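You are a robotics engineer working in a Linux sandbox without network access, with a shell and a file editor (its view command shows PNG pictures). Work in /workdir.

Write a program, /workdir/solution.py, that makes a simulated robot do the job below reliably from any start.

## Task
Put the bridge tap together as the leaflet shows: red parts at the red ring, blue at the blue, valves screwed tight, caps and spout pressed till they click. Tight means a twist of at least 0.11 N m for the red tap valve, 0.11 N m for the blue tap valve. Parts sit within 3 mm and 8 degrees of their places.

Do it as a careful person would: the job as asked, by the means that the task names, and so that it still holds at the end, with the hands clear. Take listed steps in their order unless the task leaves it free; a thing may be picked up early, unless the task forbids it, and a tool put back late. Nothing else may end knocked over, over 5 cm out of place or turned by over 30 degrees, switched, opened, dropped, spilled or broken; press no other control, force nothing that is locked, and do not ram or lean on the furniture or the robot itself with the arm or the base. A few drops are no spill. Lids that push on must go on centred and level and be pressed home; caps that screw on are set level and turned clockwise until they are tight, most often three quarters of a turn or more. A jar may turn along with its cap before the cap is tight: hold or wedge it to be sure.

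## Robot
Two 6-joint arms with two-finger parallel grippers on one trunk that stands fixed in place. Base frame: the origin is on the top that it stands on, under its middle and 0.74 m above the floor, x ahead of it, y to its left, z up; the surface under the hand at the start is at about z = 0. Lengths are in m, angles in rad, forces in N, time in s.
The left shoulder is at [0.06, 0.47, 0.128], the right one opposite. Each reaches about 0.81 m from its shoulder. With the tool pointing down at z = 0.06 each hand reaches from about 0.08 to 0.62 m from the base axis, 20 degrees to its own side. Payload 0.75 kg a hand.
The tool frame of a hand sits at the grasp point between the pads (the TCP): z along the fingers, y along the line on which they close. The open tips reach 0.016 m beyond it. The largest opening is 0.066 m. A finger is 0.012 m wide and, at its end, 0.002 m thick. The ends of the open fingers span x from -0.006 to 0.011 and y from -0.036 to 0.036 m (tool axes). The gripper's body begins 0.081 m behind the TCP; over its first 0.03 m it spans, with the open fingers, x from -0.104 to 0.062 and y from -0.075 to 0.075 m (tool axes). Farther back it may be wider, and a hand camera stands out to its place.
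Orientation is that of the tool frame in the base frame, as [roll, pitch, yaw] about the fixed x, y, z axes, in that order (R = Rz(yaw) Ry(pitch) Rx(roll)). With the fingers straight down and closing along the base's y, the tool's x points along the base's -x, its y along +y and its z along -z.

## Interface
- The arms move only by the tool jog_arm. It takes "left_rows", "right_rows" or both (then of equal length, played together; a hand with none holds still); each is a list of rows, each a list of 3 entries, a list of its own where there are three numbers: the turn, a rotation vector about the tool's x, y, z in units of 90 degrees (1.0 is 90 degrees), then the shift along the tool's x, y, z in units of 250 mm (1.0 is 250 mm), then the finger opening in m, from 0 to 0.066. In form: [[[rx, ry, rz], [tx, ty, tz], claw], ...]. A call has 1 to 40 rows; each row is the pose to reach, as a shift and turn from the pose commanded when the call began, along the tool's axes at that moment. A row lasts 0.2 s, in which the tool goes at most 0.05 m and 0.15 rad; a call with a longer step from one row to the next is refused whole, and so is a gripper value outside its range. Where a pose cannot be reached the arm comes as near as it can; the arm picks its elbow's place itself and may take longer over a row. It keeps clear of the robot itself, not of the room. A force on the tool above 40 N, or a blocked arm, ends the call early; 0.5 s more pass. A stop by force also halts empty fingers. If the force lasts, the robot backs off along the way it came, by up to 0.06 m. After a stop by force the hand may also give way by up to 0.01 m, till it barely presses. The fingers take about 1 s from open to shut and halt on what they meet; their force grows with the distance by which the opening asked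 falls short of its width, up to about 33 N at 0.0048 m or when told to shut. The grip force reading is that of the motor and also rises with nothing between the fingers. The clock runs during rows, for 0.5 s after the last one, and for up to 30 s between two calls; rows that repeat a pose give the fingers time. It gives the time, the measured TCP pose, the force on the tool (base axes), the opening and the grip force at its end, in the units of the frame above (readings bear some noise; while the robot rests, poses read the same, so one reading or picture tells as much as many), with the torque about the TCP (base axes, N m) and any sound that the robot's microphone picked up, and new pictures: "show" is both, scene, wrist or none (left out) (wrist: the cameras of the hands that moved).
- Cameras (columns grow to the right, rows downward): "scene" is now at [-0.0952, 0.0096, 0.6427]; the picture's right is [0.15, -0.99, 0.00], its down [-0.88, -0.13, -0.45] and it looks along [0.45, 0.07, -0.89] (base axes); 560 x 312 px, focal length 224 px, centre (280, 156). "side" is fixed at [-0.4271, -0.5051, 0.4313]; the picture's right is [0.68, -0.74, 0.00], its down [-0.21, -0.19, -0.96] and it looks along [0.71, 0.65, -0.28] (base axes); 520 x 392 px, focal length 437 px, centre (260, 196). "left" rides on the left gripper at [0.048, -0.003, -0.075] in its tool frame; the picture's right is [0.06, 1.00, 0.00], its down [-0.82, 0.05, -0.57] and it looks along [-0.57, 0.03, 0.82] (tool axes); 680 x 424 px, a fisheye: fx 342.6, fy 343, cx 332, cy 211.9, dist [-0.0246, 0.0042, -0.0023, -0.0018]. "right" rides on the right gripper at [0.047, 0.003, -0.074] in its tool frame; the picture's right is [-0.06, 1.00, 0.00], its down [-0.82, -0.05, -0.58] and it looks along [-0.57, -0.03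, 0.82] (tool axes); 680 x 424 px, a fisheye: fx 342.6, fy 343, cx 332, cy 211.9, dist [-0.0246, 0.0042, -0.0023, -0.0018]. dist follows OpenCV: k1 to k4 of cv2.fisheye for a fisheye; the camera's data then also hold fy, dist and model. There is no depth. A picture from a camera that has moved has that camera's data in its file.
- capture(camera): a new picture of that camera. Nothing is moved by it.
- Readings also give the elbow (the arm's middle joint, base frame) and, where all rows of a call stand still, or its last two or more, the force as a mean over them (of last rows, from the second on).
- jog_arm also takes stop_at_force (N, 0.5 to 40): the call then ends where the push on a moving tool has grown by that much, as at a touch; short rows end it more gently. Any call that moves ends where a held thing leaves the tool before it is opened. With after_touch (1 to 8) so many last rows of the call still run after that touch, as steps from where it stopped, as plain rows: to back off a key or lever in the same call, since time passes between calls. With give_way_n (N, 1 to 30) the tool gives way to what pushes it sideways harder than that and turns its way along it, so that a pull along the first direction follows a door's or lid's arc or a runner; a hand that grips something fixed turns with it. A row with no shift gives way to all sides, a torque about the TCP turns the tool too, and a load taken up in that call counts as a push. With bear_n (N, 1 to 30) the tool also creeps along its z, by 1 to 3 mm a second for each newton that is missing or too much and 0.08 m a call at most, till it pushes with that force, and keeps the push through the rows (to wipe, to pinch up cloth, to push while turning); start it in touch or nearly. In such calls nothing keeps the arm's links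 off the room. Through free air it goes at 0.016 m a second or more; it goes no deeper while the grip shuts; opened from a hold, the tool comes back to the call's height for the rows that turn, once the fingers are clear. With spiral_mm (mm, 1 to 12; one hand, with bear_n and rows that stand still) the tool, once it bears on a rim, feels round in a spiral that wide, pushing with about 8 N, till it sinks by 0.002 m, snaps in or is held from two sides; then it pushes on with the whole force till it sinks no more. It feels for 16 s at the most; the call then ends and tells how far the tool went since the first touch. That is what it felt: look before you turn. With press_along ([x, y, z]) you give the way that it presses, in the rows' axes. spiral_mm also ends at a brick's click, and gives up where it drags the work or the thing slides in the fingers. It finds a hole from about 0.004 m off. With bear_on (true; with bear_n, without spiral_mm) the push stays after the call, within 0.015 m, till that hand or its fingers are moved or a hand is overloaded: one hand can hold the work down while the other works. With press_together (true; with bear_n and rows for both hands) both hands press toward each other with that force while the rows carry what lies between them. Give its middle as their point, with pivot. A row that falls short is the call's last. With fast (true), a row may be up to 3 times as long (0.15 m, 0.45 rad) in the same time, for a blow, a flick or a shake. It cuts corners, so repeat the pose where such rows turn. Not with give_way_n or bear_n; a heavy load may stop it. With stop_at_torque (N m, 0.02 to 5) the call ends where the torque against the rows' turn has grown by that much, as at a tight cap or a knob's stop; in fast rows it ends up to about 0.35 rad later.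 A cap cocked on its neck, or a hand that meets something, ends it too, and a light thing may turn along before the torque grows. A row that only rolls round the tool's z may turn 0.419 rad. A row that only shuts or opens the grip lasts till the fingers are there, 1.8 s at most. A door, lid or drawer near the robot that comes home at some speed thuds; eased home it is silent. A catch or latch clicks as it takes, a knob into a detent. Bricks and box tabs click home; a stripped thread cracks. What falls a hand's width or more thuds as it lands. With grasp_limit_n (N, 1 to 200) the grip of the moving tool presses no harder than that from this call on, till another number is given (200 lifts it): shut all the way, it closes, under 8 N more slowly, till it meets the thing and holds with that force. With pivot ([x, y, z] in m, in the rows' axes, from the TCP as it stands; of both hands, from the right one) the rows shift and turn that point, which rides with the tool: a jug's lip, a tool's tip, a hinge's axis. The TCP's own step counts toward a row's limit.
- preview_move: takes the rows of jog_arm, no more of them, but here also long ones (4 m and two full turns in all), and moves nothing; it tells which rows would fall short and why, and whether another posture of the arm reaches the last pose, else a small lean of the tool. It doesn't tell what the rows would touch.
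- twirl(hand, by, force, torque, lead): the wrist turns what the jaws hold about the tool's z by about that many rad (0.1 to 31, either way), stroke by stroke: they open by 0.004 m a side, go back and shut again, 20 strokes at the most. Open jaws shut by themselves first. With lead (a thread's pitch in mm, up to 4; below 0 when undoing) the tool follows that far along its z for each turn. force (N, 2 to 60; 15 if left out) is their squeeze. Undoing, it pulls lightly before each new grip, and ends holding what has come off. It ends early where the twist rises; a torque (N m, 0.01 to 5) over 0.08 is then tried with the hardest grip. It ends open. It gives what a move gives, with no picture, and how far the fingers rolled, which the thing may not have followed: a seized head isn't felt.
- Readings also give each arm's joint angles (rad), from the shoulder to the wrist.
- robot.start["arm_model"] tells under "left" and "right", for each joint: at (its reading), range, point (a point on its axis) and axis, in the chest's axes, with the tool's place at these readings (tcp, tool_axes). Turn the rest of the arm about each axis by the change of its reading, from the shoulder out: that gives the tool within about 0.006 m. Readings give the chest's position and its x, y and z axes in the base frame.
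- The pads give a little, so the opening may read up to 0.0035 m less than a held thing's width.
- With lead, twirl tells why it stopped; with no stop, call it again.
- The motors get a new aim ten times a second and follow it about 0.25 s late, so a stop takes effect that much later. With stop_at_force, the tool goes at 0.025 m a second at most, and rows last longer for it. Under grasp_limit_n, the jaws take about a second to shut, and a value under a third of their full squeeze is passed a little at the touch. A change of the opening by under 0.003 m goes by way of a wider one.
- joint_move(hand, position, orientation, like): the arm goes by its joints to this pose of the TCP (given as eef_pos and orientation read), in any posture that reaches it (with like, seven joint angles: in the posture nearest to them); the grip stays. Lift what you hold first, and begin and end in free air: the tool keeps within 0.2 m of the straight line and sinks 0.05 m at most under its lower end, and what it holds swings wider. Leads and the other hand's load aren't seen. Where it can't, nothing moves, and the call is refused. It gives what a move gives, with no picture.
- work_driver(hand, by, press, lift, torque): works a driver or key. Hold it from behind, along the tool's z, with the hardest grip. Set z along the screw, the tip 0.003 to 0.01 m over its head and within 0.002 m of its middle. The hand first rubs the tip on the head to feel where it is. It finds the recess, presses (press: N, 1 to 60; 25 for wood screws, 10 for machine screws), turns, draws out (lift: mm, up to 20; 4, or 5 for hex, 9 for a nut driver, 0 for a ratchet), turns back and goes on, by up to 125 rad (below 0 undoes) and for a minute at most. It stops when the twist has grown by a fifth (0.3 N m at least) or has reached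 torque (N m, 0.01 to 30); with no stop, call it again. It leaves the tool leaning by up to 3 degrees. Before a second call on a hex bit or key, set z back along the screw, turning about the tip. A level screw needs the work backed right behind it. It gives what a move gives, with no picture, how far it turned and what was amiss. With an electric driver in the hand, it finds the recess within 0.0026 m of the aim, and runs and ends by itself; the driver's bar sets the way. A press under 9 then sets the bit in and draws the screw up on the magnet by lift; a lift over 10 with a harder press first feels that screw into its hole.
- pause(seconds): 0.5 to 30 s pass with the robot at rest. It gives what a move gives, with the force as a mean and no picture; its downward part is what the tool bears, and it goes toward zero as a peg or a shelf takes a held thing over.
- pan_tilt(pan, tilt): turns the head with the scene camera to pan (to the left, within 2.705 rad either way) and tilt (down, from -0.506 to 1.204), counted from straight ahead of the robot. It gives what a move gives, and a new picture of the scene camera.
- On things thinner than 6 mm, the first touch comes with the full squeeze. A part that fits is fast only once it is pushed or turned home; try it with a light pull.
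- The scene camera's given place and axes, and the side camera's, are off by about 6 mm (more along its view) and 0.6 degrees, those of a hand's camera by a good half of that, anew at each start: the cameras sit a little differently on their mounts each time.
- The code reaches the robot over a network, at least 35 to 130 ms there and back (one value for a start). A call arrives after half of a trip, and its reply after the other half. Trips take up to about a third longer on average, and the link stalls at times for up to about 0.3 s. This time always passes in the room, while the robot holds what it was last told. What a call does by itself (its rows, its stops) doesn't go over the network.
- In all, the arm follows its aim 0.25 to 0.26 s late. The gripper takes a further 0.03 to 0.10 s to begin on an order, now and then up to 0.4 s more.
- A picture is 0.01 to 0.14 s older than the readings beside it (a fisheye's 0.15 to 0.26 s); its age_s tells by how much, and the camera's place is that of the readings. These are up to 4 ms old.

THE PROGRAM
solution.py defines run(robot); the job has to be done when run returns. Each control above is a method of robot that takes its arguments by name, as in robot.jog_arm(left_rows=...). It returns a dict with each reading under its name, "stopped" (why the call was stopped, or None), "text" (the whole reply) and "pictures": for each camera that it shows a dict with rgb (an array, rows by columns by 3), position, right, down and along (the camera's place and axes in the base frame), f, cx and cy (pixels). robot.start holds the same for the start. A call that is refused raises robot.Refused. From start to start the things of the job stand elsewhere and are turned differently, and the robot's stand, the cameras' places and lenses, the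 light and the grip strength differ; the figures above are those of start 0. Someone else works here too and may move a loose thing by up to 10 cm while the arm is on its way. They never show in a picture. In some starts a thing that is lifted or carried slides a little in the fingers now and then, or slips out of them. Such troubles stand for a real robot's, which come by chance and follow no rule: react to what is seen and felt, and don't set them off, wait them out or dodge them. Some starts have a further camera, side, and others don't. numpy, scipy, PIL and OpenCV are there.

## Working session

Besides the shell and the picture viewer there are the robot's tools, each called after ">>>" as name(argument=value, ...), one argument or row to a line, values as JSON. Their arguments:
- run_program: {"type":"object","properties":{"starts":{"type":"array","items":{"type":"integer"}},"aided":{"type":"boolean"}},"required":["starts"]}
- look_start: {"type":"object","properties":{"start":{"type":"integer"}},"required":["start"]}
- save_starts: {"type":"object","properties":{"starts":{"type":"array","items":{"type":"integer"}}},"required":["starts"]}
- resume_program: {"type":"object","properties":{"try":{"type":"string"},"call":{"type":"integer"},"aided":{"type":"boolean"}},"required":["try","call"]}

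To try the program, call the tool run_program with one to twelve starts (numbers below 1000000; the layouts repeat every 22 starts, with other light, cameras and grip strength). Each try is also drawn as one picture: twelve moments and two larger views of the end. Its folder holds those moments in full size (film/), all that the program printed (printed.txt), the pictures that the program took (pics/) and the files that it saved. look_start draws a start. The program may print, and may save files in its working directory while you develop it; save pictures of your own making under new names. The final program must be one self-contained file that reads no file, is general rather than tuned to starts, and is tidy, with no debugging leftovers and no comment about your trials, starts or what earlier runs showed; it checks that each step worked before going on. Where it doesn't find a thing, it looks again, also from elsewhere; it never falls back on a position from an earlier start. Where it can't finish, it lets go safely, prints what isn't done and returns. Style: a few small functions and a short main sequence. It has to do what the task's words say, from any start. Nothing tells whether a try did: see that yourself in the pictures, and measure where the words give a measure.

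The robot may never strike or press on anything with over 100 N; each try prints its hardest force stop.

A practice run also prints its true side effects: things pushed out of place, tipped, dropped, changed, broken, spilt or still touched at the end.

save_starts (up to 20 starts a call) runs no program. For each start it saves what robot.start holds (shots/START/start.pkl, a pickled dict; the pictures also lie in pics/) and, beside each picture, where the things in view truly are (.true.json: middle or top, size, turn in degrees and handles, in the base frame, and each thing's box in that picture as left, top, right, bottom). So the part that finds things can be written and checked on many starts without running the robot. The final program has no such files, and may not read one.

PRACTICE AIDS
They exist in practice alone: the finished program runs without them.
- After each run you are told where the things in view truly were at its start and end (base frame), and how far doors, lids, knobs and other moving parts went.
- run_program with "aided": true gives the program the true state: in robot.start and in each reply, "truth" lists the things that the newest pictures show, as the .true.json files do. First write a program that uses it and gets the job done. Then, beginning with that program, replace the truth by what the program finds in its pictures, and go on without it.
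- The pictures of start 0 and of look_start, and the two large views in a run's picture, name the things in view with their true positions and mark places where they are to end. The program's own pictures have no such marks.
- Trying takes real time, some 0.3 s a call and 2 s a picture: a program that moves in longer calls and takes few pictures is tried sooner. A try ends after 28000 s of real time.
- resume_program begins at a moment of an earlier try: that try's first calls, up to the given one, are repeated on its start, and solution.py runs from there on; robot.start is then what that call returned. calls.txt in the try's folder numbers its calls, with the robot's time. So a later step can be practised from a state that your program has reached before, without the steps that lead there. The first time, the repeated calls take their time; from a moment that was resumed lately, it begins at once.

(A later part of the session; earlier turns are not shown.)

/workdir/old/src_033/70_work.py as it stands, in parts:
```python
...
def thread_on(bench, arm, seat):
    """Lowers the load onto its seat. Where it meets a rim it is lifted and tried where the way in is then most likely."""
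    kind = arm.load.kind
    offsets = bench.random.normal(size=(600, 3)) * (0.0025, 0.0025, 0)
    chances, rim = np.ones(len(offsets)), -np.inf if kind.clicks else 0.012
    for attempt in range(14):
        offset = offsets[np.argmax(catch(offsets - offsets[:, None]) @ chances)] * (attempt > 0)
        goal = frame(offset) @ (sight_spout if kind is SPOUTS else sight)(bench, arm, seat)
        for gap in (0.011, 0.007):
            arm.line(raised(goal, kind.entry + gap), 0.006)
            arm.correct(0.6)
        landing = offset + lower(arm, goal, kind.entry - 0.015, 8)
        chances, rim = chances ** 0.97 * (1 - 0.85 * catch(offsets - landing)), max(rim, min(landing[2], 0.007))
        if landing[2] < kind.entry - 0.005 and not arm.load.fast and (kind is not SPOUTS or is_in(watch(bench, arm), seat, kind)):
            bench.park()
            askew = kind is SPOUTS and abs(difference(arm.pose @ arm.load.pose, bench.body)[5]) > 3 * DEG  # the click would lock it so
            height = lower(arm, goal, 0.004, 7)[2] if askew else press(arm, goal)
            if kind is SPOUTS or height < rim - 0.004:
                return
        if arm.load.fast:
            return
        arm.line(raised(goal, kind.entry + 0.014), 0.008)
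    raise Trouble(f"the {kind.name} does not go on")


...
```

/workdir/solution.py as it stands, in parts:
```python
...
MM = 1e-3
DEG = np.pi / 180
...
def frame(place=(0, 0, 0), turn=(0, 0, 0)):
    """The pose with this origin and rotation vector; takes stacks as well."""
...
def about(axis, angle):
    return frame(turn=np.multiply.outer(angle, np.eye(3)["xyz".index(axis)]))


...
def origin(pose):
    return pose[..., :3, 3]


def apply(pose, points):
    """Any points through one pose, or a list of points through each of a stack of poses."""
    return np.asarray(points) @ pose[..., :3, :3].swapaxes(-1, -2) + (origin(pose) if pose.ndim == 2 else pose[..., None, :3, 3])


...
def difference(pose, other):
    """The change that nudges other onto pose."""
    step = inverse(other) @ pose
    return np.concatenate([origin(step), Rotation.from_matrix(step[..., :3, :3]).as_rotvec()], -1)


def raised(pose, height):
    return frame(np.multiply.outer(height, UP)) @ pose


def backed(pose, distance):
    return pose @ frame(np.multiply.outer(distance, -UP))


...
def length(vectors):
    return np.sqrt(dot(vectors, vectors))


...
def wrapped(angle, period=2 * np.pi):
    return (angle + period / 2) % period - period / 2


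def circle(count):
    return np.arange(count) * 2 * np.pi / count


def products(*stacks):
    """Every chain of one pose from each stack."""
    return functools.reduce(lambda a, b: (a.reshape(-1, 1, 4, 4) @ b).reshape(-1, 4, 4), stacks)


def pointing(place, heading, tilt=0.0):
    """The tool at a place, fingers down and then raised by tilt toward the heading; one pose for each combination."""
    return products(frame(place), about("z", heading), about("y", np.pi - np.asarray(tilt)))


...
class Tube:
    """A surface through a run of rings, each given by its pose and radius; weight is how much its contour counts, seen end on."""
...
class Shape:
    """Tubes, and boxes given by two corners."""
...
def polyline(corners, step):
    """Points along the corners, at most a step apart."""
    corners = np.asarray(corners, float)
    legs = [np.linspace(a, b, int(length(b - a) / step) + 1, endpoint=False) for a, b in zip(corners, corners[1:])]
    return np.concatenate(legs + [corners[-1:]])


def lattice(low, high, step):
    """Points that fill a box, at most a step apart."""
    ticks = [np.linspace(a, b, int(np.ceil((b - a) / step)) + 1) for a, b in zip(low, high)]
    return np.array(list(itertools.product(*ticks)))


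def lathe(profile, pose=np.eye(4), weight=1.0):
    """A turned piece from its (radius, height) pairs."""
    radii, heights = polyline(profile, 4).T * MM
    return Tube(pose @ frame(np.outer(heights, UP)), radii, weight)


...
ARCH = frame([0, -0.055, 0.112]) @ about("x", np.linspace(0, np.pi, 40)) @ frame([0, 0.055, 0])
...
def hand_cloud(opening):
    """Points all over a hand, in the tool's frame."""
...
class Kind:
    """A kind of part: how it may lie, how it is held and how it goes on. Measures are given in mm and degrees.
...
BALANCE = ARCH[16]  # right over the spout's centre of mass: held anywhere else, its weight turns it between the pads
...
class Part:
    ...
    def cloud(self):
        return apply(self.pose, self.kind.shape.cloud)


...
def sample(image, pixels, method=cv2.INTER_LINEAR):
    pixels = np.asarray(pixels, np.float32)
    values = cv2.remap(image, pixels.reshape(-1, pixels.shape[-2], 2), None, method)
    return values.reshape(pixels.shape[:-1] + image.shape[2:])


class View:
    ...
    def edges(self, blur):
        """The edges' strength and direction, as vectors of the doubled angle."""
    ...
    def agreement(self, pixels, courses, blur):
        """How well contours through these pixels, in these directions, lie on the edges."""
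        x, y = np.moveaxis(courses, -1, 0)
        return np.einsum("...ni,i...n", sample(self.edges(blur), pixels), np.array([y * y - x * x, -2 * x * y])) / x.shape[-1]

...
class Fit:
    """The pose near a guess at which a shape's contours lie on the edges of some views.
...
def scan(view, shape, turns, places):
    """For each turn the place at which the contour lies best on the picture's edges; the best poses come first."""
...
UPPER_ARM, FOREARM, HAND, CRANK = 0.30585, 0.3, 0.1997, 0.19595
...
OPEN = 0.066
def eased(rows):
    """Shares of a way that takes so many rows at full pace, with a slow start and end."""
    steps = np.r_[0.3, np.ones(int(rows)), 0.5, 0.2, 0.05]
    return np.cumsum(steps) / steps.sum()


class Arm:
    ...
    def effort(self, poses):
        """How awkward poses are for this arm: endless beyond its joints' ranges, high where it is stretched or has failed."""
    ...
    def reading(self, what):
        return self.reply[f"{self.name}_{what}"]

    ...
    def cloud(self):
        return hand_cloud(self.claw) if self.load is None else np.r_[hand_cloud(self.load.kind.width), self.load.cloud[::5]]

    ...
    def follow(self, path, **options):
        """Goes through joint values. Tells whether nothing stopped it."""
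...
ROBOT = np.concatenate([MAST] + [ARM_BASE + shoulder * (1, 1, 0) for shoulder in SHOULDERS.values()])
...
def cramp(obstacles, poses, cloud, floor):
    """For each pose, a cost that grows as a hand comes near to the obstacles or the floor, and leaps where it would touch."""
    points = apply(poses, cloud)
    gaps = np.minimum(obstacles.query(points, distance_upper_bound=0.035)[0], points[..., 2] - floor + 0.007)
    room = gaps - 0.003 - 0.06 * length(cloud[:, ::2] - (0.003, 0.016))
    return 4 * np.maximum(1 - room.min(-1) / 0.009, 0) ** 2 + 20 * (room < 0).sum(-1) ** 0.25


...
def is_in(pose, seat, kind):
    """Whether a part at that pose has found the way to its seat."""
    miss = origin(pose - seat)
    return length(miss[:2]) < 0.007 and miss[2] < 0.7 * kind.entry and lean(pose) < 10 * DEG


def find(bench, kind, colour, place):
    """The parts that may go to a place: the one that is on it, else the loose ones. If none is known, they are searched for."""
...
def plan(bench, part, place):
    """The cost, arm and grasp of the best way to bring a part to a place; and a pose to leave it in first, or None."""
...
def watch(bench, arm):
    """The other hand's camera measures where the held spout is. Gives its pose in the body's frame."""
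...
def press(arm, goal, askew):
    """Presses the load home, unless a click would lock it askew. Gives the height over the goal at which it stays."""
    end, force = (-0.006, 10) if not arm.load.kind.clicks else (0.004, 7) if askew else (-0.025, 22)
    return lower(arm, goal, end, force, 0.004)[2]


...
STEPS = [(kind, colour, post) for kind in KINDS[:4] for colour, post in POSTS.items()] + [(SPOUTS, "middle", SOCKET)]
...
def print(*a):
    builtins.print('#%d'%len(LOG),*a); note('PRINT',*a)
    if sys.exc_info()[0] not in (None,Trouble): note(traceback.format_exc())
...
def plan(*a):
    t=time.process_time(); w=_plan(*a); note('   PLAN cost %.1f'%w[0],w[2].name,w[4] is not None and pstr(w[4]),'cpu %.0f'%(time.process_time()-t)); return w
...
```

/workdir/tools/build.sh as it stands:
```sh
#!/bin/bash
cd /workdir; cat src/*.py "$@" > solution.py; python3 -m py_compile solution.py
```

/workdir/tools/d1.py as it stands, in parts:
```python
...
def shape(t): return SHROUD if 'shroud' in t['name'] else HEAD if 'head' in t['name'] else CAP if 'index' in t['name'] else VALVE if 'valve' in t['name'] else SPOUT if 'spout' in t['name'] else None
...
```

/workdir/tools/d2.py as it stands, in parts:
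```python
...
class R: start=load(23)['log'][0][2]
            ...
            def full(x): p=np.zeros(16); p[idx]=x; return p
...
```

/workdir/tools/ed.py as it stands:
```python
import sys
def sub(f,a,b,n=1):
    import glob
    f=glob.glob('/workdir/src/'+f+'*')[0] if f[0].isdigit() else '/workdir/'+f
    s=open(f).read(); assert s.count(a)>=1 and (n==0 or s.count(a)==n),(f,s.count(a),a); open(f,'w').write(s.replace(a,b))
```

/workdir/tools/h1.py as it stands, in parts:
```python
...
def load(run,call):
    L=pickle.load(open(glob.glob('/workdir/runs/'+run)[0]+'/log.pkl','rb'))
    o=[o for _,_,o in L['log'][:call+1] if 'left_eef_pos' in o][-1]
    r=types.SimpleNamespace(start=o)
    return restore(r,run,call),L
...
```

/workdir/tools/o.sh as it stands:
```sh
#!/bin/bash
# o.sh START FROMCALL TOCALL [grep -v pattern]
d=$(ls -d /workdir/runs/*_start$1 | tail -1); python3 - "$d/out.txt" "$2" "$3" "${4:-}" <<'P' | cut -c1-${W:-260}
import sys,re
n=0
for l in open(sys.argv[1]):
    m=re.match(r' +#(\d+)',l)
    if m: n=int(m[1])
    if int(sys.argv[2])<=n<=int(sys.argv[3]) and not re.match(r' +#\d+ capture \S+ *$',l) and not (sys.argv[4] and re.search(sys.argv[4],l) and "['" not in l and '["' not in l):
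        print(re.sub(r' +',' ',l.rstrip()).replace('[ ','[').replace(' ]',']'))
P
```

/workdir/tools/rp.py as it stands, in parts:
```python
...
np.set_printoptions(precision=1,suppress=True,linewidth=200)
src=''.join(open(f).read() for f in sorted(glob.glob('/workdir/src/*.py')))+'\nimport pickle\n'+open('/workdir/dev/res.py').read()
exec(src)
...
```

>>> resume_program(
  try="032_start107",
  call=384,
  aided=true,
)

```text
start 107: the program ran to its end; ended at 1005 s after 62 calls; force stops 0; side effects: none; picture: runs/039_start107/film.png
truly, at the start (base frame, m): bridge tap body middle [0.244, 0.063, 0.047], turned -33.0 degrees; valve shroud middle [0.346, 0.377, 0.022], turned 76.0 degrees; cross head middle [0.251, 0.477, 0.019], turned 130.0 degrees; valve shroud middle [0.49, 0.448, 0.018], turned -55.0 degrees; cross head middle [0.094, 0.321, 0.01], turned 112.0 degrees; red tap valve middle [0.462, 0.375, 0.05], turned 104.0 degrees; red index cap middle [0.266, -0.139, 0.017], turned 151.0 degrees; blue tap valve middle [0.449, 0.26, 0.05], turned 158.0 degrees; blue index cap middle [0.478, -0.218, 0.009], turned -57.0 degrees; swan neck spout middle [0.336, -0.27, 0.102], turned -90.0 degrees; brown spares box left lid wing middle [0.439, -0.609, 0.002], turned to 0.0 degrees (shut 90.0, open 0.0); brown spares box tuck flap middle [0.56, -0.518, 0.002], turned to -0.0 degrees (shut 90.0, open 0.0); bridge tap parts board middle [0.325, 0.375, 0.021], turned -90.0 degrees; brown spares box lid middle [0.56, -0.611, 0.002], turned to -0.0 degrees (shut 90.0, open 0.0); brown spares box left back ear middle [0.425, -0.708, 0.002], turned to 0.0 degrees (shut 90.0, open 0.0); bridge tap parts board middle [0.295, -0.23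, 0.05], turned -90.0 degrees
truly, at the end (base frame, m): bridge tap body middle [0.244, 0.066, 0.047], turned -32.0 degrees; valve shroud middle [0.181, 0.106, 0.099], turned 71.0 degrees; cross head middle [0.307, 0.026, 0.122], turned 147.0 degrees; valve shroud middle [0.307, 0.025, 0.099], turned -86.0 degrees; cross head middle [0.181, 0.106, 0.122], turned 58.0 degrees; red tap valve middle [0.18, 0.107, 0.099], turned 85.0 degrees; red index cap middle [0.266, -0.139, 0.017], turned 151.0 degrees; blue tap valve middle [0.307, 0.026, 0.099], turned 148.0 degrees; blue index cap middle [0.307, 0.026, 0.14], turned 176.0 degrees; swan neck spout middle [0.336, -0.27, 0.102], turned -90.0 degrees; bridge tap parts board middle [0.325, 0.375, 0.021], turned -90.0 degrees; brown spares box left lid wing middle [0.439, -0.609, 0.002], turned to 0.0 degrees (shut 90.0, open 0.0); bridge tap parts board middle [0.295, -0.23, 0.05], turned -90.0 degrees; brown spares box tuck flap middle [0.56, -0.518, 0.002], turned to -0.0 degrees (shut 90.0, open 0.0); brown spares box left back ear middle [0.425, -0.708, 0.002], turned to 0.0 degrees (shut 90.0, open 0.0); brown spares box lid middle [0.56, -0.611, 0.002], turned to -0.0 degrees (shut 90.0, open 0.0)
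truly, parts that move: brown spares box left lid wing turns from 90 (shut) to 0 (open) degrees: 0 at the start, 0 to 0 on the way, 0 at the end; brown spares box tuck flap turns from 90 (shut) to 0 (open) degrees: -0 at the start, -0 to -0 on the way, -0 at the end; brown spares box lid turns from 90 (shut) to 0 (open) degrees: -0 at the start, -0 to -0 on the way, -0 at the end; brown spares box left back ear turns from 90 (shut) to 0 (open) degrees: 0 at the start, 0 to 0 on the way, 0 at the end
```

```bash
cd /workdir/tools; python3 sm.py 038; python3 sm.py 039; for s in 151 107; do python3 p2.py $s 0 200; W=170 ./o.sh $s 0 200 | grep -E "PLAN|take_hold|RECOG|PRINT|look_at_load" | cut -c1-175 | head -24; done
```

```text
## 038_start151
 | bca@0 TDOWNeTpppppm <cpu 53.> 
## 039_start107
 | bca@0 TDOWNeTppm <cpu 45.> 
R7 CAP vision err [-1.3  0.1] z 1.2 est miss [-0.9  0.9] true [-2.1  1. ] depth -1 q 0.73 0.37 0.00
R8 CAP vision err [-0.7 -0.5] z 0.9 est miss [-1.7 -1.7] true [-2.4 -2.2] depth -1 q 0.75 0.32 0.00
R9 CAP vision err [-0.1  0. ] z 1.6 est miss [-2.1  2.8] true [-2.1  2.9] depth -1 q 0.77 0.44 0.00
R10 CAP vision err [-1.  -0.6] z 1.1 est miss [1.7 2.7] true [0.8 2.1] depth -1 q 0.79 0.40 0.00
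R11 CAP vision err [-1.1 -0.2] z 1.1 est miss [ 0.1 -0.2] true [-1.  -0.4] depth -7 q 0.80 0.37 0.00
 PLAN cost 48.0 right [92.4 -213.9 14.4] lean 90.0@0 yaw 0.0 cpu 37
== take_hold right cap [480. -209.5 15.7] lean 139.3@-109 yaw 67.8 grasp z0 az0 tilt150
 fit take_hold CAP R1 q0.60 [478.2 -210.1 15.9] lean 139.3@-109 yaw 67.9 chg [-1.8 -0.6 0.3] [0. -0. 0.1] TRUE d[-1.5 3.3 1.1] yaw -57.0 tilt 137 z -0.006
 fit look_at_load CAP R2 q0.64 [478.2 -211.1 39.7] lean 139.1@-109 yaw 67.2 chg [0.3 0. 1.] [0. -0.6 -0.] TRUE d[-1.4 2.2 1.] yaw -58.0 tilt 138 z 0.019
 fit look_at_load CAP R2 q0.68 [478.2 -211.2 39.7] lean 138.1@-109 yaw 67.3 chg [0.2 0. 0.9] [0. -1.6 -0.1] TRUE d[-1.5 2.1 1.] yaw -58.0 tilt 138 z 0.019
 RECOG R3 R4 blue h12 cap [92.5 -208.6 9.5] lean 86.8@-1 yaw 0.6 q0.63 TRUE d[-2.9 0.2 0.9] yaw 90.0 tilt 90 z -0.002 |CAP 86 q0.63 e4421 |CAP 87 q0.63 e4419 |CAP 0 q0.35
 PLAN cost 4.2 right False cpu 2
== take_hold right cap [92.5 -208.6 9.5] lean 86.8@-1 yaw 0.6 grasp z19 az0 tilt50
 fit take_hold CAP R5 q0.57 [93.5 -208.1 8.3] lean 86.8@-1 yaw 0.2 chg [1. 0.4 -1.2] [-0. 0. -0.2] TRUE d[-1.9 0.6 -0.3] yaw 90.0 tilt 90 z -0.002
 fit look_at_load CAP R6 q0.45 [94.2 -206.7 31.4] lean 87.9@-1 yaw 25.6 chg [-1.2 0.2 0.5] [0.1 1. -0.6] TRUE d[-1.2 0.1 -1.4] yaw 89.0 tilt 90 z 0.021
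 fit look_at_load CAP R6 q0.70 [93.4 -206.9 30.2] lean 91.2@1 yaw 124.2 chg [-1.6 0.3 2.6] [0.6 4.4 -2.2] TRUE d[-2. 0.2 -3.1] yaw 89.0 tilt 90 z 0.021
 fit look_at_load CAP R7 q0.73 [321.5 36.4 155.8] lean 0.4@-104 yaw 28.4 chg [-0.1 -0.2 -0.3] [-0. -0.4 0.1] TRUE d[-0.4 2.3 1.4] yaw 134.0 tilt 2 z 0.154
 fit look_at_load CAP R7 q0.80 [321.2 36.3 155.9] lean 1.1@-83 yaw 28.2 chg [0. -0.4 -0.7] [-0.3 -0.5 0.9] TRUE d[-0.7 2.1 1.5] yaw 134.0 tilt 2 z 0.154
 fit look_at_load CAP R8 q0.75 [318.5 36.1 154.4] lean 0.3@-125 yaw 28.1 chg [0.1 -0.1 -0.2] [-0.1 -0.2 0.2] TRUE d[-0.5 3. 1.] yaw 134.0 tilt 2 z 0.153
 fit look_at_load CAP R8 q0.79 [318.3 36.1 154.4] lean 0.9@-81 yaw 27.9 chg [0.1 -0.2 -0.3] [-0.3 -0.2 0.9] TRUE d[-0.6 2.9 1.] yaw 134.0 tilt 2 z 0.153
 fit look_at_load CAP R9 q0.77 [320.7 36. 154.1] lean 0.1@-82 yaw 28.2 chg [0. -0. -0.] [-0.1 -0. 0.2] TRUE d[-0.2 2.9 1.7] yaw 134.0 tilt 2 z 0.153
 fit look_at_load CAP R9 q0.80 [320.6 36. 154.2] lean 0.6@-58 yaw 28.0 chg [0.1 -0.1 -0.1] [-0.2 0.1 0.7] TRUE d[-0.3 2.9 1.8] yaw 134.0 tilt 2 z 0.153
 fit look_at_load CAP R10 q0.79 [320.3 36.2 154.8] lean 0.3@-62 yaw 28.0 chg [0. -0. -0.] [-0. 0. 0.1] TRUE d[-0.6 3.1 1.4] yaw 134.0 tilt 2 z 0.153
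 fit look_at_load CAP R10 q0.82 [320.2 36.2 154.8] lean 0.9@-60 yaw 27.8 chg [0. -0.1 -0.1] [-0.2 0.1 0.7] TRUE d[-0.7 3.1 1.4] yaw 134.0 tilt 2 z 0.153
 fit look_at_load CAP R11 q0.80 [320.3 36.4 154.] lean 0.3@-80 yaw 28.2 chg [0. -0. -0.] [-0. -0. 0.1] TRUE d[-0.6 2.3 1.6] yaw 134.0 tilt 2 z 0.152
 fit look_at_load CAP R11 q0.83 [320.3 36.4 154.] lean 0.8@-70 yaw 28.0 chg [0. -0. -0.] [-0.2 -0. 0.6] TRUE d[-0.6 2.3 1.6] yaw 134.0 tilt 2 z 0.152
R7 CAP vision err [ 0.7 -1.7] z -0.8 est miss [1.3 1.8] true [2.  0.1] depth -3 q 0.77 0.45 0.00
R8 CAP vision err [-1.2 -0.3] z -0.0 est miss [-0.4 -0.2] true [-1.5 -0.5] depth -10 q 0.70 0.50 0.00
 PLAN cost 17.2 right [92.4 -213.9 14.4] lean 90.0@0 yaw 0.0 cpu 29
== take_hold right cap [481.4 -208.3 13.3] lean 139.1@-110 yaw 66.7 grasp z3 az0 tilt140
 fit take_hold CAP R1 q0.53 [480.6 -206.7 14.3] lean 139.1@-109 yaw 66.9 chg [-0.7 1.6 1.] [0. -0. 0.3] TRUE d[0.9 6.6 -0.5] yaw -57.0 tilt 137 z -0.006
 fit look_at_load CAP R2 q0.55 [482.9 -207.9 38.1] lean 142.7@-109 yaw 66.6 chg [-0.5 0.2 0.2] [0.1 3.4 0.3] TRUE d[1.4 6.8 -1.] yaw -56.0 tilt 137 z 0.018
 fit look_at_load CAP R2 q0.60 [482.8 -208.1 37.9] lean 145.4@-108 yaw 66.9 chg [-0.4 0.2 0.7] [-0.1 6.1 -0.] TRUE d[1.5 6.8 -1.4] yaw -56.0 tilt 137 z 0.018
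 RECOG R3 R4 blue h8 cap [92.4 -219.2 9.1] lean 90.8@-0 yaw -173.6 q0.74 TRUE d[-0. 3.7 -0.1] yaw 85.0 tilt 90 z -0.002 |CAP 90 q0.74 e5852 |CAP 90 q0.59 e3560 |CAP 178 q
 PLAN cost 4.8 right False cpu 2
== take_hold right cap [92.4 -219.2 9.1] lean 90.8@-0 yaw -173.6 grasp z15 az-180 tilt50
 fit take_hold CAP R5 q0.75 [90.6 -219.9 8.3] lean 90.7@-1 yaw -173.9 chg [-1.8 -0.7 -0.7] [-0. -0. -0.7] TRUE d[-1.8 3. -0.8] yaw 85.0 tilt 90 z -0.002
 fit look_at_load CAP R6 q0.61 [89.3 -217.5 31.5] lean 90.9@-1 yaw -145.5 chg [-1.1 -0.5 -0.7] [0.2 -0.3 0.6] TRUE d[-2.1 2.4 0.3] yaw 90.0 tilt 89 z 0.019
 fit look_at_load CAP R6 q0.66 [90.1 -217.4 31.6] lean 89.4@-3 yaw -75.7 chg [-0.8 -0.3 -1.4] [0.5 1.1 2.9] TRUE d[-1.3 2.2 0.6] yaw 90.0 tilt 89 z 0.019
 fit look_at_load CAP R7 q0.77 [266.3 14.2 154.7] lean 0.1@111 yaw 12.4 chg [-0.2 0. 0.4] [0. 0.5 0.1] TRUE d[-1.6 3.1 -0.7] yaw 176.0 tilt 3 z 0.155
 fit look_at_load CAP R7 q0.82 [266.4 14.2 154.8] lean 1.2@-142 yaw 12.2 chg [-0.3 0.1 0.3] [0.3 1.6 0.7] TRUE d[-1.7 3.1 -0.6] yaw 176.0 tilt 3 z 0.155
 fit look_at_load CAP R8 q0.70 [266.5 17. 156.3] lean 0.3@-12 yaw 13.1 chg [-0. -0. -0.] [0. 0.2 0.] TRUE d[-1.4 3.9 -0.1] yaw 177.0 tilt 2 z 0.157
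 fit look_at_load CAP R8 q0.70 [266.1 16.9 157.6] lean 2.5@15 yaw 13.0 chg [1.1 -0.1 -0.9] [-0.1 -2. -0.1] TRUE d[-1.5 4. 1.2] yaw 177.0 tilt 2 z 0.157
```

```bash
cd /workdir; awk 'length>120{print substr(FILENAME,5,2)":"FNR": "$0}' src/*.py
```

```text
10:47:     return np.asarray(points) @ pose[..., :3, :3].swapaxes(-1, -2) + (origin(pose) if pose.ndim == 2 else pose[..., None, :3, 3])
20:6:     """A surface through a run of rings, each given by its pose and radius; weight is how much its contour counts, seen end on."""
20:36:         rims = [MM * polyline([(a, b, z), (x, b, z), (x, y, z), (a, y, z), (a, b, z)], 15) for (a, b, _), (x, y, z) in boxes]
22:20:                 lathe([(8, 26), (4.7, 26), (4.7, 25)], weight=5), lathe([(4.7, 26), (0, 26)]), lathe([(0, 0), (13.7, 0)])])
22:25: CAP = Shape([lathe([(4.2, 1), (4.2, 0), (9.4, 0), (9.4, 10.3), (8.2, 13), (4.9, 14.7), (0, 15.2)]), lathe([(0, 0), (4.2, 0)])])
22:27: SPOUT = Shape([lathe([(0, 0), (7, 0), (8.5, 1.5), (8.5, 25), (14, 25), (14, 37), (9, 42)], weight=2), lathe([(9, 42), (9, 112)]),
22:28:                Tube(ARCH, np.full(len(ARCH), 0.009)), lathe([(9, 0), (9, 7), (10.5, 7), (10.5, 26), (0, 26)], ARCH[-1])])
22:60:     low, high, thick = (np.interp(back, (0, 32, 66, 88), run) for run in ((-2, -14, -26, -20), (7, 15, 26, 20), (2, 15, 27, 35)))
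22:82:         self.grasps = hold @ backed(raised(grasps, 0.0018 * slant), MM * (16 - bite - 4 * slant ** 4)) @ frame([-0.0025, 0, 0])
22:96: SPOUTS = Kind("spout", SPOUT, tips=(0, -90, 90), width=16, hold=BALANCE, seat=-25, entry=25, lift=50, bite=12, clicks=True)
30:32:         self.features = np.dstack([1.5 * light, 4 * (colour[..., 0] - colour[..., 1]), 3 * (colour[..., 1] - colour[..., 2])])
30:47:         return np.stack([centre + focus * scale * part for centre, focus, part in zip(self.centre, self.focus, (x, y))], -1)
30:67:             faces += zip(length(sight)[facing < 0], numbers[facing < 0].tolist(), (16 * corners[facing < 0]).astype(np.int32))
30:87:         return {"red": redness > 0.38, "blue": blue, "grey": (warmth < -0.22) & ~ndimage.binary_dilation(blue, iterations=3)}
30:102:         return np.einsum("...ni,i...n", sample(self.edges(blur), pixels), np.array([y * y - x * x, -2 * x * y])) / x.shape[-1]
30:142:         play = view.play * ((view is self.views[0]) - (view is self.views[-1])) * np.eye(2)[:, None] * np.ones(pixels.shape)
30:156:                 score += view.agreement(pixels + np.tensordot(np.float32(crowd - self.change), motion, 1), courses, blur)
30:181:     """A fit near the guess, or one farther off if that is clearly better; after a poor one the other guesses are tried too."""
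30:185:     far = max((Fit(views, shape, guess, np.multiply(spread, 3), pivot) for guess in guesses), key=lambda fit: fit.quality)
35:26:     return cv2.getStructuringElement(cv2.MORPH_ELLIPSE, (2 * max(int(radius * view.focus[0] / view.pose[2, 3]), 1) + 1,) * 2)
35:79:         if length(change[:2]) < 0.025 and abs(wrapped(change[5], np.pi)) < 4 * DEG or best.quality < fit(known).quality - 0.02:
35:87:     return products(about("z", circle(int(1 + 23 * abs(np.sin(tip))))), about("y", tip), about("z", spins), frame(-shape.middle))
35:97:         explained = sum((looks[numbers == n].sum(0) ** 2).sum() / (numbers == n).sum() for n in np.unique(numbers[numbers > 0]))
35:133:             guess = scan(spot.view, shape, turns, middle + shape.size * lattice((-0.5, -0.5, 0), (0.5, 0.5, 0), 0.035))[0]
35:134:             fit = Fit(views, shape, guess, (3, 3, 4) + (6 if tip % np.pi else 3,) * 2 + (6,), guess @ frame(shape.middle))
40:19:     """One arm. Its poses and joints are true ones: the readings with the joints' offsets and the shoulder's shift added."""
40:38:         bend = np.arccos(np.clip((length(wrist) ** 2 - UPPER_ARM ** 2 - FOREARM ** 2) / (2 * UPPER_ARM * FOREARM), -1, 1))
40:46:         """How awkward poses are for this arm: endless beyond its joints' ranges, high where it is stretched or has failed."""
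40:50:         effort += sum(12 * np.exp(-length(difference(poses, pose) / np.repeat([0.03, 0.4], 3)) ** 2) for pose in self.shunned)
40:83:         return hand_cloud(self.claw) if self.load is None else np.r_[hand_cloud(self.load.kind.width), self.load.cloud[::5]]
40:95:         """What to ask for, so that weight and friction leave the arm there; slack is the way each big joint last turned."""
40:132:         """A path of joint values with the wrist turned, as far as it goes, so that the load is not tipped on the way."""
40:146:         rows = np.r_[0, np.cumsum(np.maximum(length(steps[:, :3]) / (0.025 if self.load else 0.04), length(steps[:, 3:]) / 0.13))]
40:158:             self.reply = self.robot.joint_move(hand=self.name, position=origin(aim).tolist(), like=list(self.reading("joint angles")),
50:5: ARM_BASE = MM * apply(about("z", circle(120)), polyline([(117, 0, 0), (117, 0, 82), (65, 0, 82), (65, 0, 145)], 8)).reshape(-1, 3)
50:15:     """For each pose, a cost that grows as a hand comes near to the obstacles or the floor, and leaps where it would touch."""
50:62:         """Makes a part that is on the body a piece of the tap; the one that was so for this step counts as loose again."""
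50:72:         """A part was not met as it should be. It is forgotten, unless it had been felt there: then it gets another chance."""
50:89:         points = np.concatenate(clouds + [part.cloud for part in self.parts] + [self.walls, ROBOT] + [arm.bulk for arm in arms])
50:107:             return [[end]] + [[end, start, start - np.eye(6)[1] * rise] for start in (end, back) for rise in (0.07, 0.15, 0.3, 0.6)]
50:115:             costs.append((cramp(obstacles, sunk, cloud, 0.01) * np.minimum(near_end / 0.02, 1)).max() + 0.05 * len(path))
50:144:         poses = products(pointing(place, circle(20), np.arange(-1, 5) / 4), backed(frame([0.02, 0, 0]), distance + np.arange(4) * 0.035))
50:146:         costs = arm.effort(poses) + 2 * cramp(obstacles, raised(poses, -0.01), np.r_[hand_cloud(OPEN), hand_cloud(0.02)], 0.09)
60:143:     """The parts that may go to a place: the one that is on it, else the loose ones. If none is known, they are searched for."""
70:22:     own = [cramp(KDTree(kind.shape.cloud), backed(kind.grasps, way), hand_cloud(kind.opening), -1) for way in (0, 0.025, 0.05)]
70:44:     tipped = products(raised(seats, kind.lift), kind.grasps, about("y", [-0.11, 0.11]))  # a part may tip so far in the grip
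70:231:     """Lowers the load onto its seat. Where it meets a rim it is lifted and tried where the way in is then most likely."""
70:244:         if landing[2] < kind.entry - 0.005 and not arm.load.fast and (kind is not SPOUTS or is_in(watch(bench, arm), seat, kind)):
70:246:             height = press(arm, goal, kind is SPOUTS and abs(difference(arm.pose @ arm.load.pose, bench.body)[5]) > 3 * DEG)
70:258:         cost, part, arm, grasp, rest = min((plan(bench, part, place) for part in find(bench, kind, colour, place)), key=lambda way: way[0])
70:295:     arm.follow(arm.goal + np.outer(np.linspace(0, angle, int(angle / pace) + 1)[1:], np.eye(6)[5]), stop_at_torque=torque)
70:305:     """Turns a valve by its hexagon, a third of a turn at a time, till it twice takes well over the twist that is asked."""
70:325:     """Grips a part on its place, rights it, turns it toward its seat as far as one grip allows, and there presses it home."""
70:333:     arm, grasp, turns = bench.arms[index], kind.grasps[grasp], about("z", eased(abs(angle) / 0.06) * shares[stop] * angle)
70:384:     seat = min((bench.body @ place @ kind.seats[0] for *_, place in STEPS), key=lambda seat: length(origin(seat - pose)))
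70:431:     print("Not done: " + ", ".join({f"{colour} {kind.name}": 0 for kind, colour, _ in left}) if left else "The tap is together.")
```

```bash
cd /workdir; cp -r src old/src_039; cat > /tmp/wrap.py <<'EOF'
import glob
R={}
def r(k,t): R[k]=t.strip('\n')
r('10:47','''
    shift = origin(pose) if pose.ndim == 2 else pose[..., None, :3, 3]
    return np.asarray(points) @ pose[..., :3, :3].swapaxes(-1, -2) + shift''')
r('20:6','''
    """A surface through rings, each given by its pose and radius. weight is how much its contour counts end on."""''')
r('20:36','''
        rims = [MM * polyline([(a, b, z), (x, b, z), (x, y, z), (a, y, z), (a, b, z)], 15)
                for (a, b, _), (x, y, z) in boxes]''')
r('22:20','''
                lathe([(8, 26), (4.7, 26), (4.7, 25)], weight=5), lathe([(4.7, 26), (0, 26)]),
                lathe([(0, 0), (13.7, 0)])])''')
r('22:25','''
CAP = Shape([lathe([(4.2, 1), (4.2, 0), (9.4, 0), (9.4, 10.3), (8.2, 13), (4.9, 14.7), (0, 15.2)]),
             lathe([(0, 0), (4.2, 0)])])''')
r('22:27','''
SPOUT = Shape([lathe([(0, 0), (7, 0), (8.5, 1.5), (8.5, 25), (14, 25), (14, 37), (9, 42)], weight=2),''')
r('22:28','''
               lathe([(9, 42), (9, 112)]), Tube(ARCH, np.full(len(ARCH), 0.009)),
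               lathe([(9, 0), (9, 7), (10.5, 7), (10.5, 26), (0, 26)], ARCH[-1])])''')
r('22:60','''
    profiles = (-2, -14, -26, -20), (7, 15, 26, 20), (2, 15, 27, 35)
    low, high, thick = (np.interp(back, (0, 32, 66, 88), profile) for profile in profiles)''')
r('22:82','''
        depths = MM * (16 - bite - 4 * slant ** 4)
        self.grasps = hold @ backed(raised(grasps, 0.0018 * slant), depths) @ frame([-0.0025, 0, 0])''')
r('22:96','''
SPOUTS = Kind("spout", SPOUT, tips=(0, -90, 90), width=16, hold=BALANCE, seat=-25, entry=25, lift=50,
              bite=12, clicks=True)''')
r('30:32','''
        red, green, blue = np.moveaxis(colour, -1, 0)
        self.features = np.dstack([1.5 * light, 4 * (red - green), 3 * (green - blue)])''')
r('30:47','''
        return np.stack([self.centre[i] + self.focus[i] * scale * part for i, part in enumerate((x, y))], -1)''')
r('30:67','''
            front = facing < 0
            faces += zip(length(sight)[front], numbers[front].tolist(), (16 * corners[front]).astype(np.int32))''')
r('30:87','''
        grey = (warmth < -0.22) & ~ndimage.binary_dilation(blue, iterations=3)
        return {"red": redness > 0.38, "blue": blue, "grey": grey}''')
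r('30:102','''
        doubled = np.array([y * y - x * x, -2 * x * y])
        return np.einsum("...ni,i...n", sample(self.edges(blur), pixels), doubled) / x.shape[-1]''')
r('30:142','''
        side = (view is self.views[0]) - (view is self.views[-1])
        play = view.play * side * np.eye(2)[:, None] * np.ones(pixels.shape)''')
r('30:156','''
                moved = pixels + np.tensordot(np.float32(crowd - self.change), motion, 1)
                score += view.agreement(moved, courses, blur)''')
r('30:181','''
    """A fit near the guess, or one farther off if that is clearly better. After a poor one the others are tried too."""''')
r('30:185','''
    wide = np.multiply(spread, 3)
    far = max((Fit(views, shape, guess, wide, pivot) for guess in guesses), key=lambda fit: fit.quality)''')
r('35:26','''
    pixels = max(int(radius * view.focus[0] / view.pose[2, 3]), 1)
    return cv2.getStructuringElement(cv2.MORPH_ELLIPSE, (2 * pixels + 1,) * 2)''')
r('35:79','''
        unmoved = length(change[:2]) < 0.025 and abs(wrapped(change[5], np.pi)) < 4 * DEG
        if unmoved or best.quality < fit(known).quality - 0.02:''')
r('35:87','''
    headings = circle(int(1 + 23 * abs(np.sin(tip))))
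    return products(about("z", headings), about("y", tip), about("z", spins), frame(-shape.middle))''')
r('35:97','''
        patches = [looks[numbers == number] for number in np.unique(numbers[numbers > 0])]
        explained = sum((patch.sum(0) ** 2).sum() / len(patch) for patch in patches)''')
r('35:133','''
            places = middle + shape.size * lattice((-0.5, -0.5, 0), (0.5, 0.5, 0), 0.035)
            guess, sway = scan(spot.view, shape, turns, places)[0], 6 if tip % np.pi else 3''')
r('35:134','''
            fit = Fit(views, shape, guess, (3, 3, 4, sway, sway, 6), guess @ frame(shape.middle))''')
r('40:19','''
    """One arm. Its poses and joints are true ones: the readings plus the joints' offsets and the shoulder's shift."""''')
r('40:38','''
        stretch = (length(wrist) ** 2 - UPPER_ARM ** 2 - FOREARM ** 2) / (2 * UPPER_ARM * FOREARM)
        bend = np.arccos(np.clip(stretch, -1, 1))''')
r('40:46','''
        """How awkward poses are: endless beyond the joints' ranges, high where the arm is stretched or has failed."""''')
r('40:50','''
        for pose in self.shunned:
            effort += 12 * np.exp(-length(difference(poses, pose) / np.repeat([0.03, 0.4], 3)) ** 2)''')
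r('40:83','''
        return np.r_[hand_cloud(self.load.kind.width), self.load.cloud[::5]] if self.load else hand_cloud(self.claw)''')
r('40:95','''
        """What to ask for, so that weight and friction leave the arm there. slack is how the big joints last turned."""''')
r('40:132','''
        """A path of joint values with the wrist turned, as far as it goes, so that the load is not tipped."""''')
r('40:146','''
        pace = 0.025 if self.load else 0.04
        rows = np.r_[0, np.cumsum(np.maximum(length(steps[:, :3]) / pace, length(steps[:, 3:]) / 0.13))]''')
r('40:158','''
            self.reply = self.robot.joint_move(hand=self.name, position=origin(aim).tolist(),
                                               like=list(self.reading("joint angles")),''')
r('50:5','''
BASE_PROFILE = MM * polyline([(117, 0, 0), (117, 0, 82), (65, 0, 82), (65, 0, 145)], 8)
ARM_BASE = apply(about("z", circle(120)), BASE_PROFILE).reshape(-1, 3)''')
r('50:15','''
    """For each pose, a cost that grows as a hand nears the obstacles or the floor, and leaps where it would touch."""''')
r('50:62','''
        """Makes a part on the body a piece of the tap. The one that was so for this step counts as loose again."""''')
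r('50:72','''
        """Forgets a part that was not met as it should be. One that had been felt there gets another chance."""''')
r('50:89','''
        clouds += [part.cloud for part in self.parts] + [self.walls, ROBOT] + [arm.bulk for arm in arms]
        points = np.concatenate(clouds)''')
r('50:107','''
            rises = np.outer((0.07, 0.15, 0.3, 0.6), np.eye(6)[1])
            return [[end]] + [[end, start, start - rise] for start in (end, back) for rise in rises]''')
r('50:115','''
            tightness = cramp(obstacles, sunk, cloud, 0.01) * np.minimum(near_end / 0.02, 1)
            costs.append(tightness.max() + 0.05 * len(path))''')
r('50:144','''
        stations = backed(frame([0.02, 0, 0]), distance + np.arange(4) * 0.035)
        poses = products(pointing(place, circle(20), np.arange(-1, 5) / 4), stations)''')
r('50:146','''
        hand = np.r_[hand_cloud(OPEN), hand_cloud(0.02)]
        costs = arm.effort(poses) + 2 * cramp(obstacles, raised(poses, -0.01), hand, 0.09)''')
r('60:143','''
    """The parts that may go to a place: the one that is on it, else the loose ones. Searches if none is known."""''')
r('70:22','''
    itself, hand = KDTree(kind.shape.cloud), hand_cloud(kind.opening)
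    own = [cramp(itself, backed(kind.grasps, way), hand, -1) for way in (0, 0.025, 0.05)]''')
r('70:44','''
    tipped = products(raised(seats, kind.lift), kind.grasps, about("y", [-0.11, 0.11]))  # it may tip so far in the grip''')
r('70:231','''
    """Lowers the load onto its seat. If it meets a rim, it is lifted and tried where the way in is then most likely."""''')
r('70:244','''
        sunk = landing[2] < kind.entry - 0.005 and not arm.load.fast
        if sunk and (kind is not SPOUTS or is_in(watch(bench, arm), seat, kind)):''')
r('70:246','''
            askew = kind is SPOUTS and abs(difference(arm.pose @ arm.load.pose, bench.body)[5]) > 3 * DEG
            height = press(arm, goal, askew)''')
r('70:258','''
        ways = [plan(bench, part, place) for part in find(bench, kind, colour, place)]
        cost, part, arm, grasp, rest = min(ways, key=lambda way: way[0])''')
r('70:295','''
    angles = np.linspace(0, angle, int(angle / pace) + 1)[1:]
    arm.follow(arm.goal + np.outer(angles, np.eye(6)[5]), stop_at_torque=torque)''')
r('70:305','''
    """Turns a valve by its hexagon, a third of a turn at a time, till it twice takes well over the twist asked for."""''')
r('70:325','''
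    """Grips a part on its place, rights it, turns it toward its seat as far as one grip allows and presses it home."""''')
r('70:333','''
    arm, grasp = bench.arms[index], kind.grasps[grasp]
    turns = about("z", eased(abs(angle) / 0.06) * shares[stop] * angle)''')
r('70:384','''
    seats = [bench.body @ place @ kind.seats[0] for *_, place in STEPS]
    seat = min(seats, key=lambda seat: length(origin(seat - pose)))''')
r('70:431','''
    names = dict.fromkeys(f"{colour} {kind.name}" for kind, colour, _ in left)
    print("Not done: " + ", ".join(names) if left else "The tap is together.")''')
for f in sorted(glob.glob('/workdir/src/*.py')):
    L=open(f).read().split('\n'); k=f.split('/')[-1][:2]
    open(f,'w').write('\n'.join(R.pop('%s:%d'%(k,i+1),l) for i,l in enumerate(L)))
print(R)
EOF
python3 /tmp/wrap.py; cd tools; cat > /tmp/e.py <<'E'
from ed import sub
sub('10','import contextlib\n','''"""Puts the bridge tap together in the leaflet's order: valves, shrouds, cross heads, caps, spout.

Things are found by fitting their outlines to the pictures: roughly in the scene camera's, then closely in the hands'.
Looks at the tap's body from several sides also tell how far the arms' readings are off. Each part is gripped, sighted
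together with its seat, lowered on by feel, made fast and then measured where it sits. After any trouble the hands are
freed, the bench is looked over again and the step is repeated. The main sequence is run, at the end.
"""
import contextlib
''')
sub('30','''        colour = np.log(cv2.GaussianBlur(self.rgb, (0, 0), 1.2) + 0.25)
        red, green, blue = np.moveaxis(colour, -1, 0)''','''        red, green, blue = np.moveaxis(np.log(cv2.GaussianBlur(self.rgb, (0, 0), 1.2) + 0.25), -1, 0)''')
sub('22','''POSTS = {''','''# The body's frame has its x toward the blue post; the spout is to point along its -y.
POSTS = {''')
E
PYTHONPATH=.:$PYTHONPATH python3 /tmp/e.py; cd ..;  awk 'length>120{print substr(FILENAME,5,2)":"FNR": "$0}' src/*.py; tools/build.sh; python3 -m pyflakes solution.py 2>&1 | head; cat tools/rp.py; grep -n "BALANCE =" src/*
```

```text
{}
python3.13: No module named pyflakes
# rp.py RUN CALL UPTO: replays a logged run from an install checkpoint with the present code (replies from the log)
import sys,pickle,glob,types
import numpy as np, lib
np.set_printoptions(precision=1,suppress=True,linewidth=200)
src=''.join(open(f).read() for f in sorted(glob.glob('/workdir/src/*.py')))+'\nimport pickle\n'+open('/workdir/dev/res.py').read()
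exec(src)
class Fake:
    Refused=KeyError
    def __init__(s,run,call,upto):
        s.run,s.n,s.upto,s.log=run,call,upto,lib.load(run)['log']; s.start=[o for _,_,o in s.log[:call+1] if 'left_eef_pos' in o][-1]
    def __getattr__(s,name):
        def g(**k):
            s.n+=1
            if s.n>s.upto: raise SystemExit
            n,_,o=s.log[s.n]; assert n==name,(s.n,n,name)
            for p in o.get('pictures',{}).values(): p['rgb']=lib.img(s.run,p['id'])[...,::-1]
            return o
        return g
def replay(run,call,upto):
    r=Fake(run,call,upto); b=restore(r,run,call)
    for a in b.arms: a.sure=True
    return r,b
if __name__=='__main__':
    r,b=replay(sys.argv[1],int(sys.argv[2]),int(sys.argv[3]))
    _l=lower
    def lower(arm,goal,*a):
        x=_l(arm,goal,*a); print(r.n,'goal',origin(goal)*1e3,'landing',x*1e3,np.round(arm.goal,2).tolist()); return x
    install(b,*STEPS[len(b.mounted)])
src/22_models.py:96:BALANCE = ARCH[16]  # right over the spout's centre of mass: held anywhere else, its weight turns it between the pads
```

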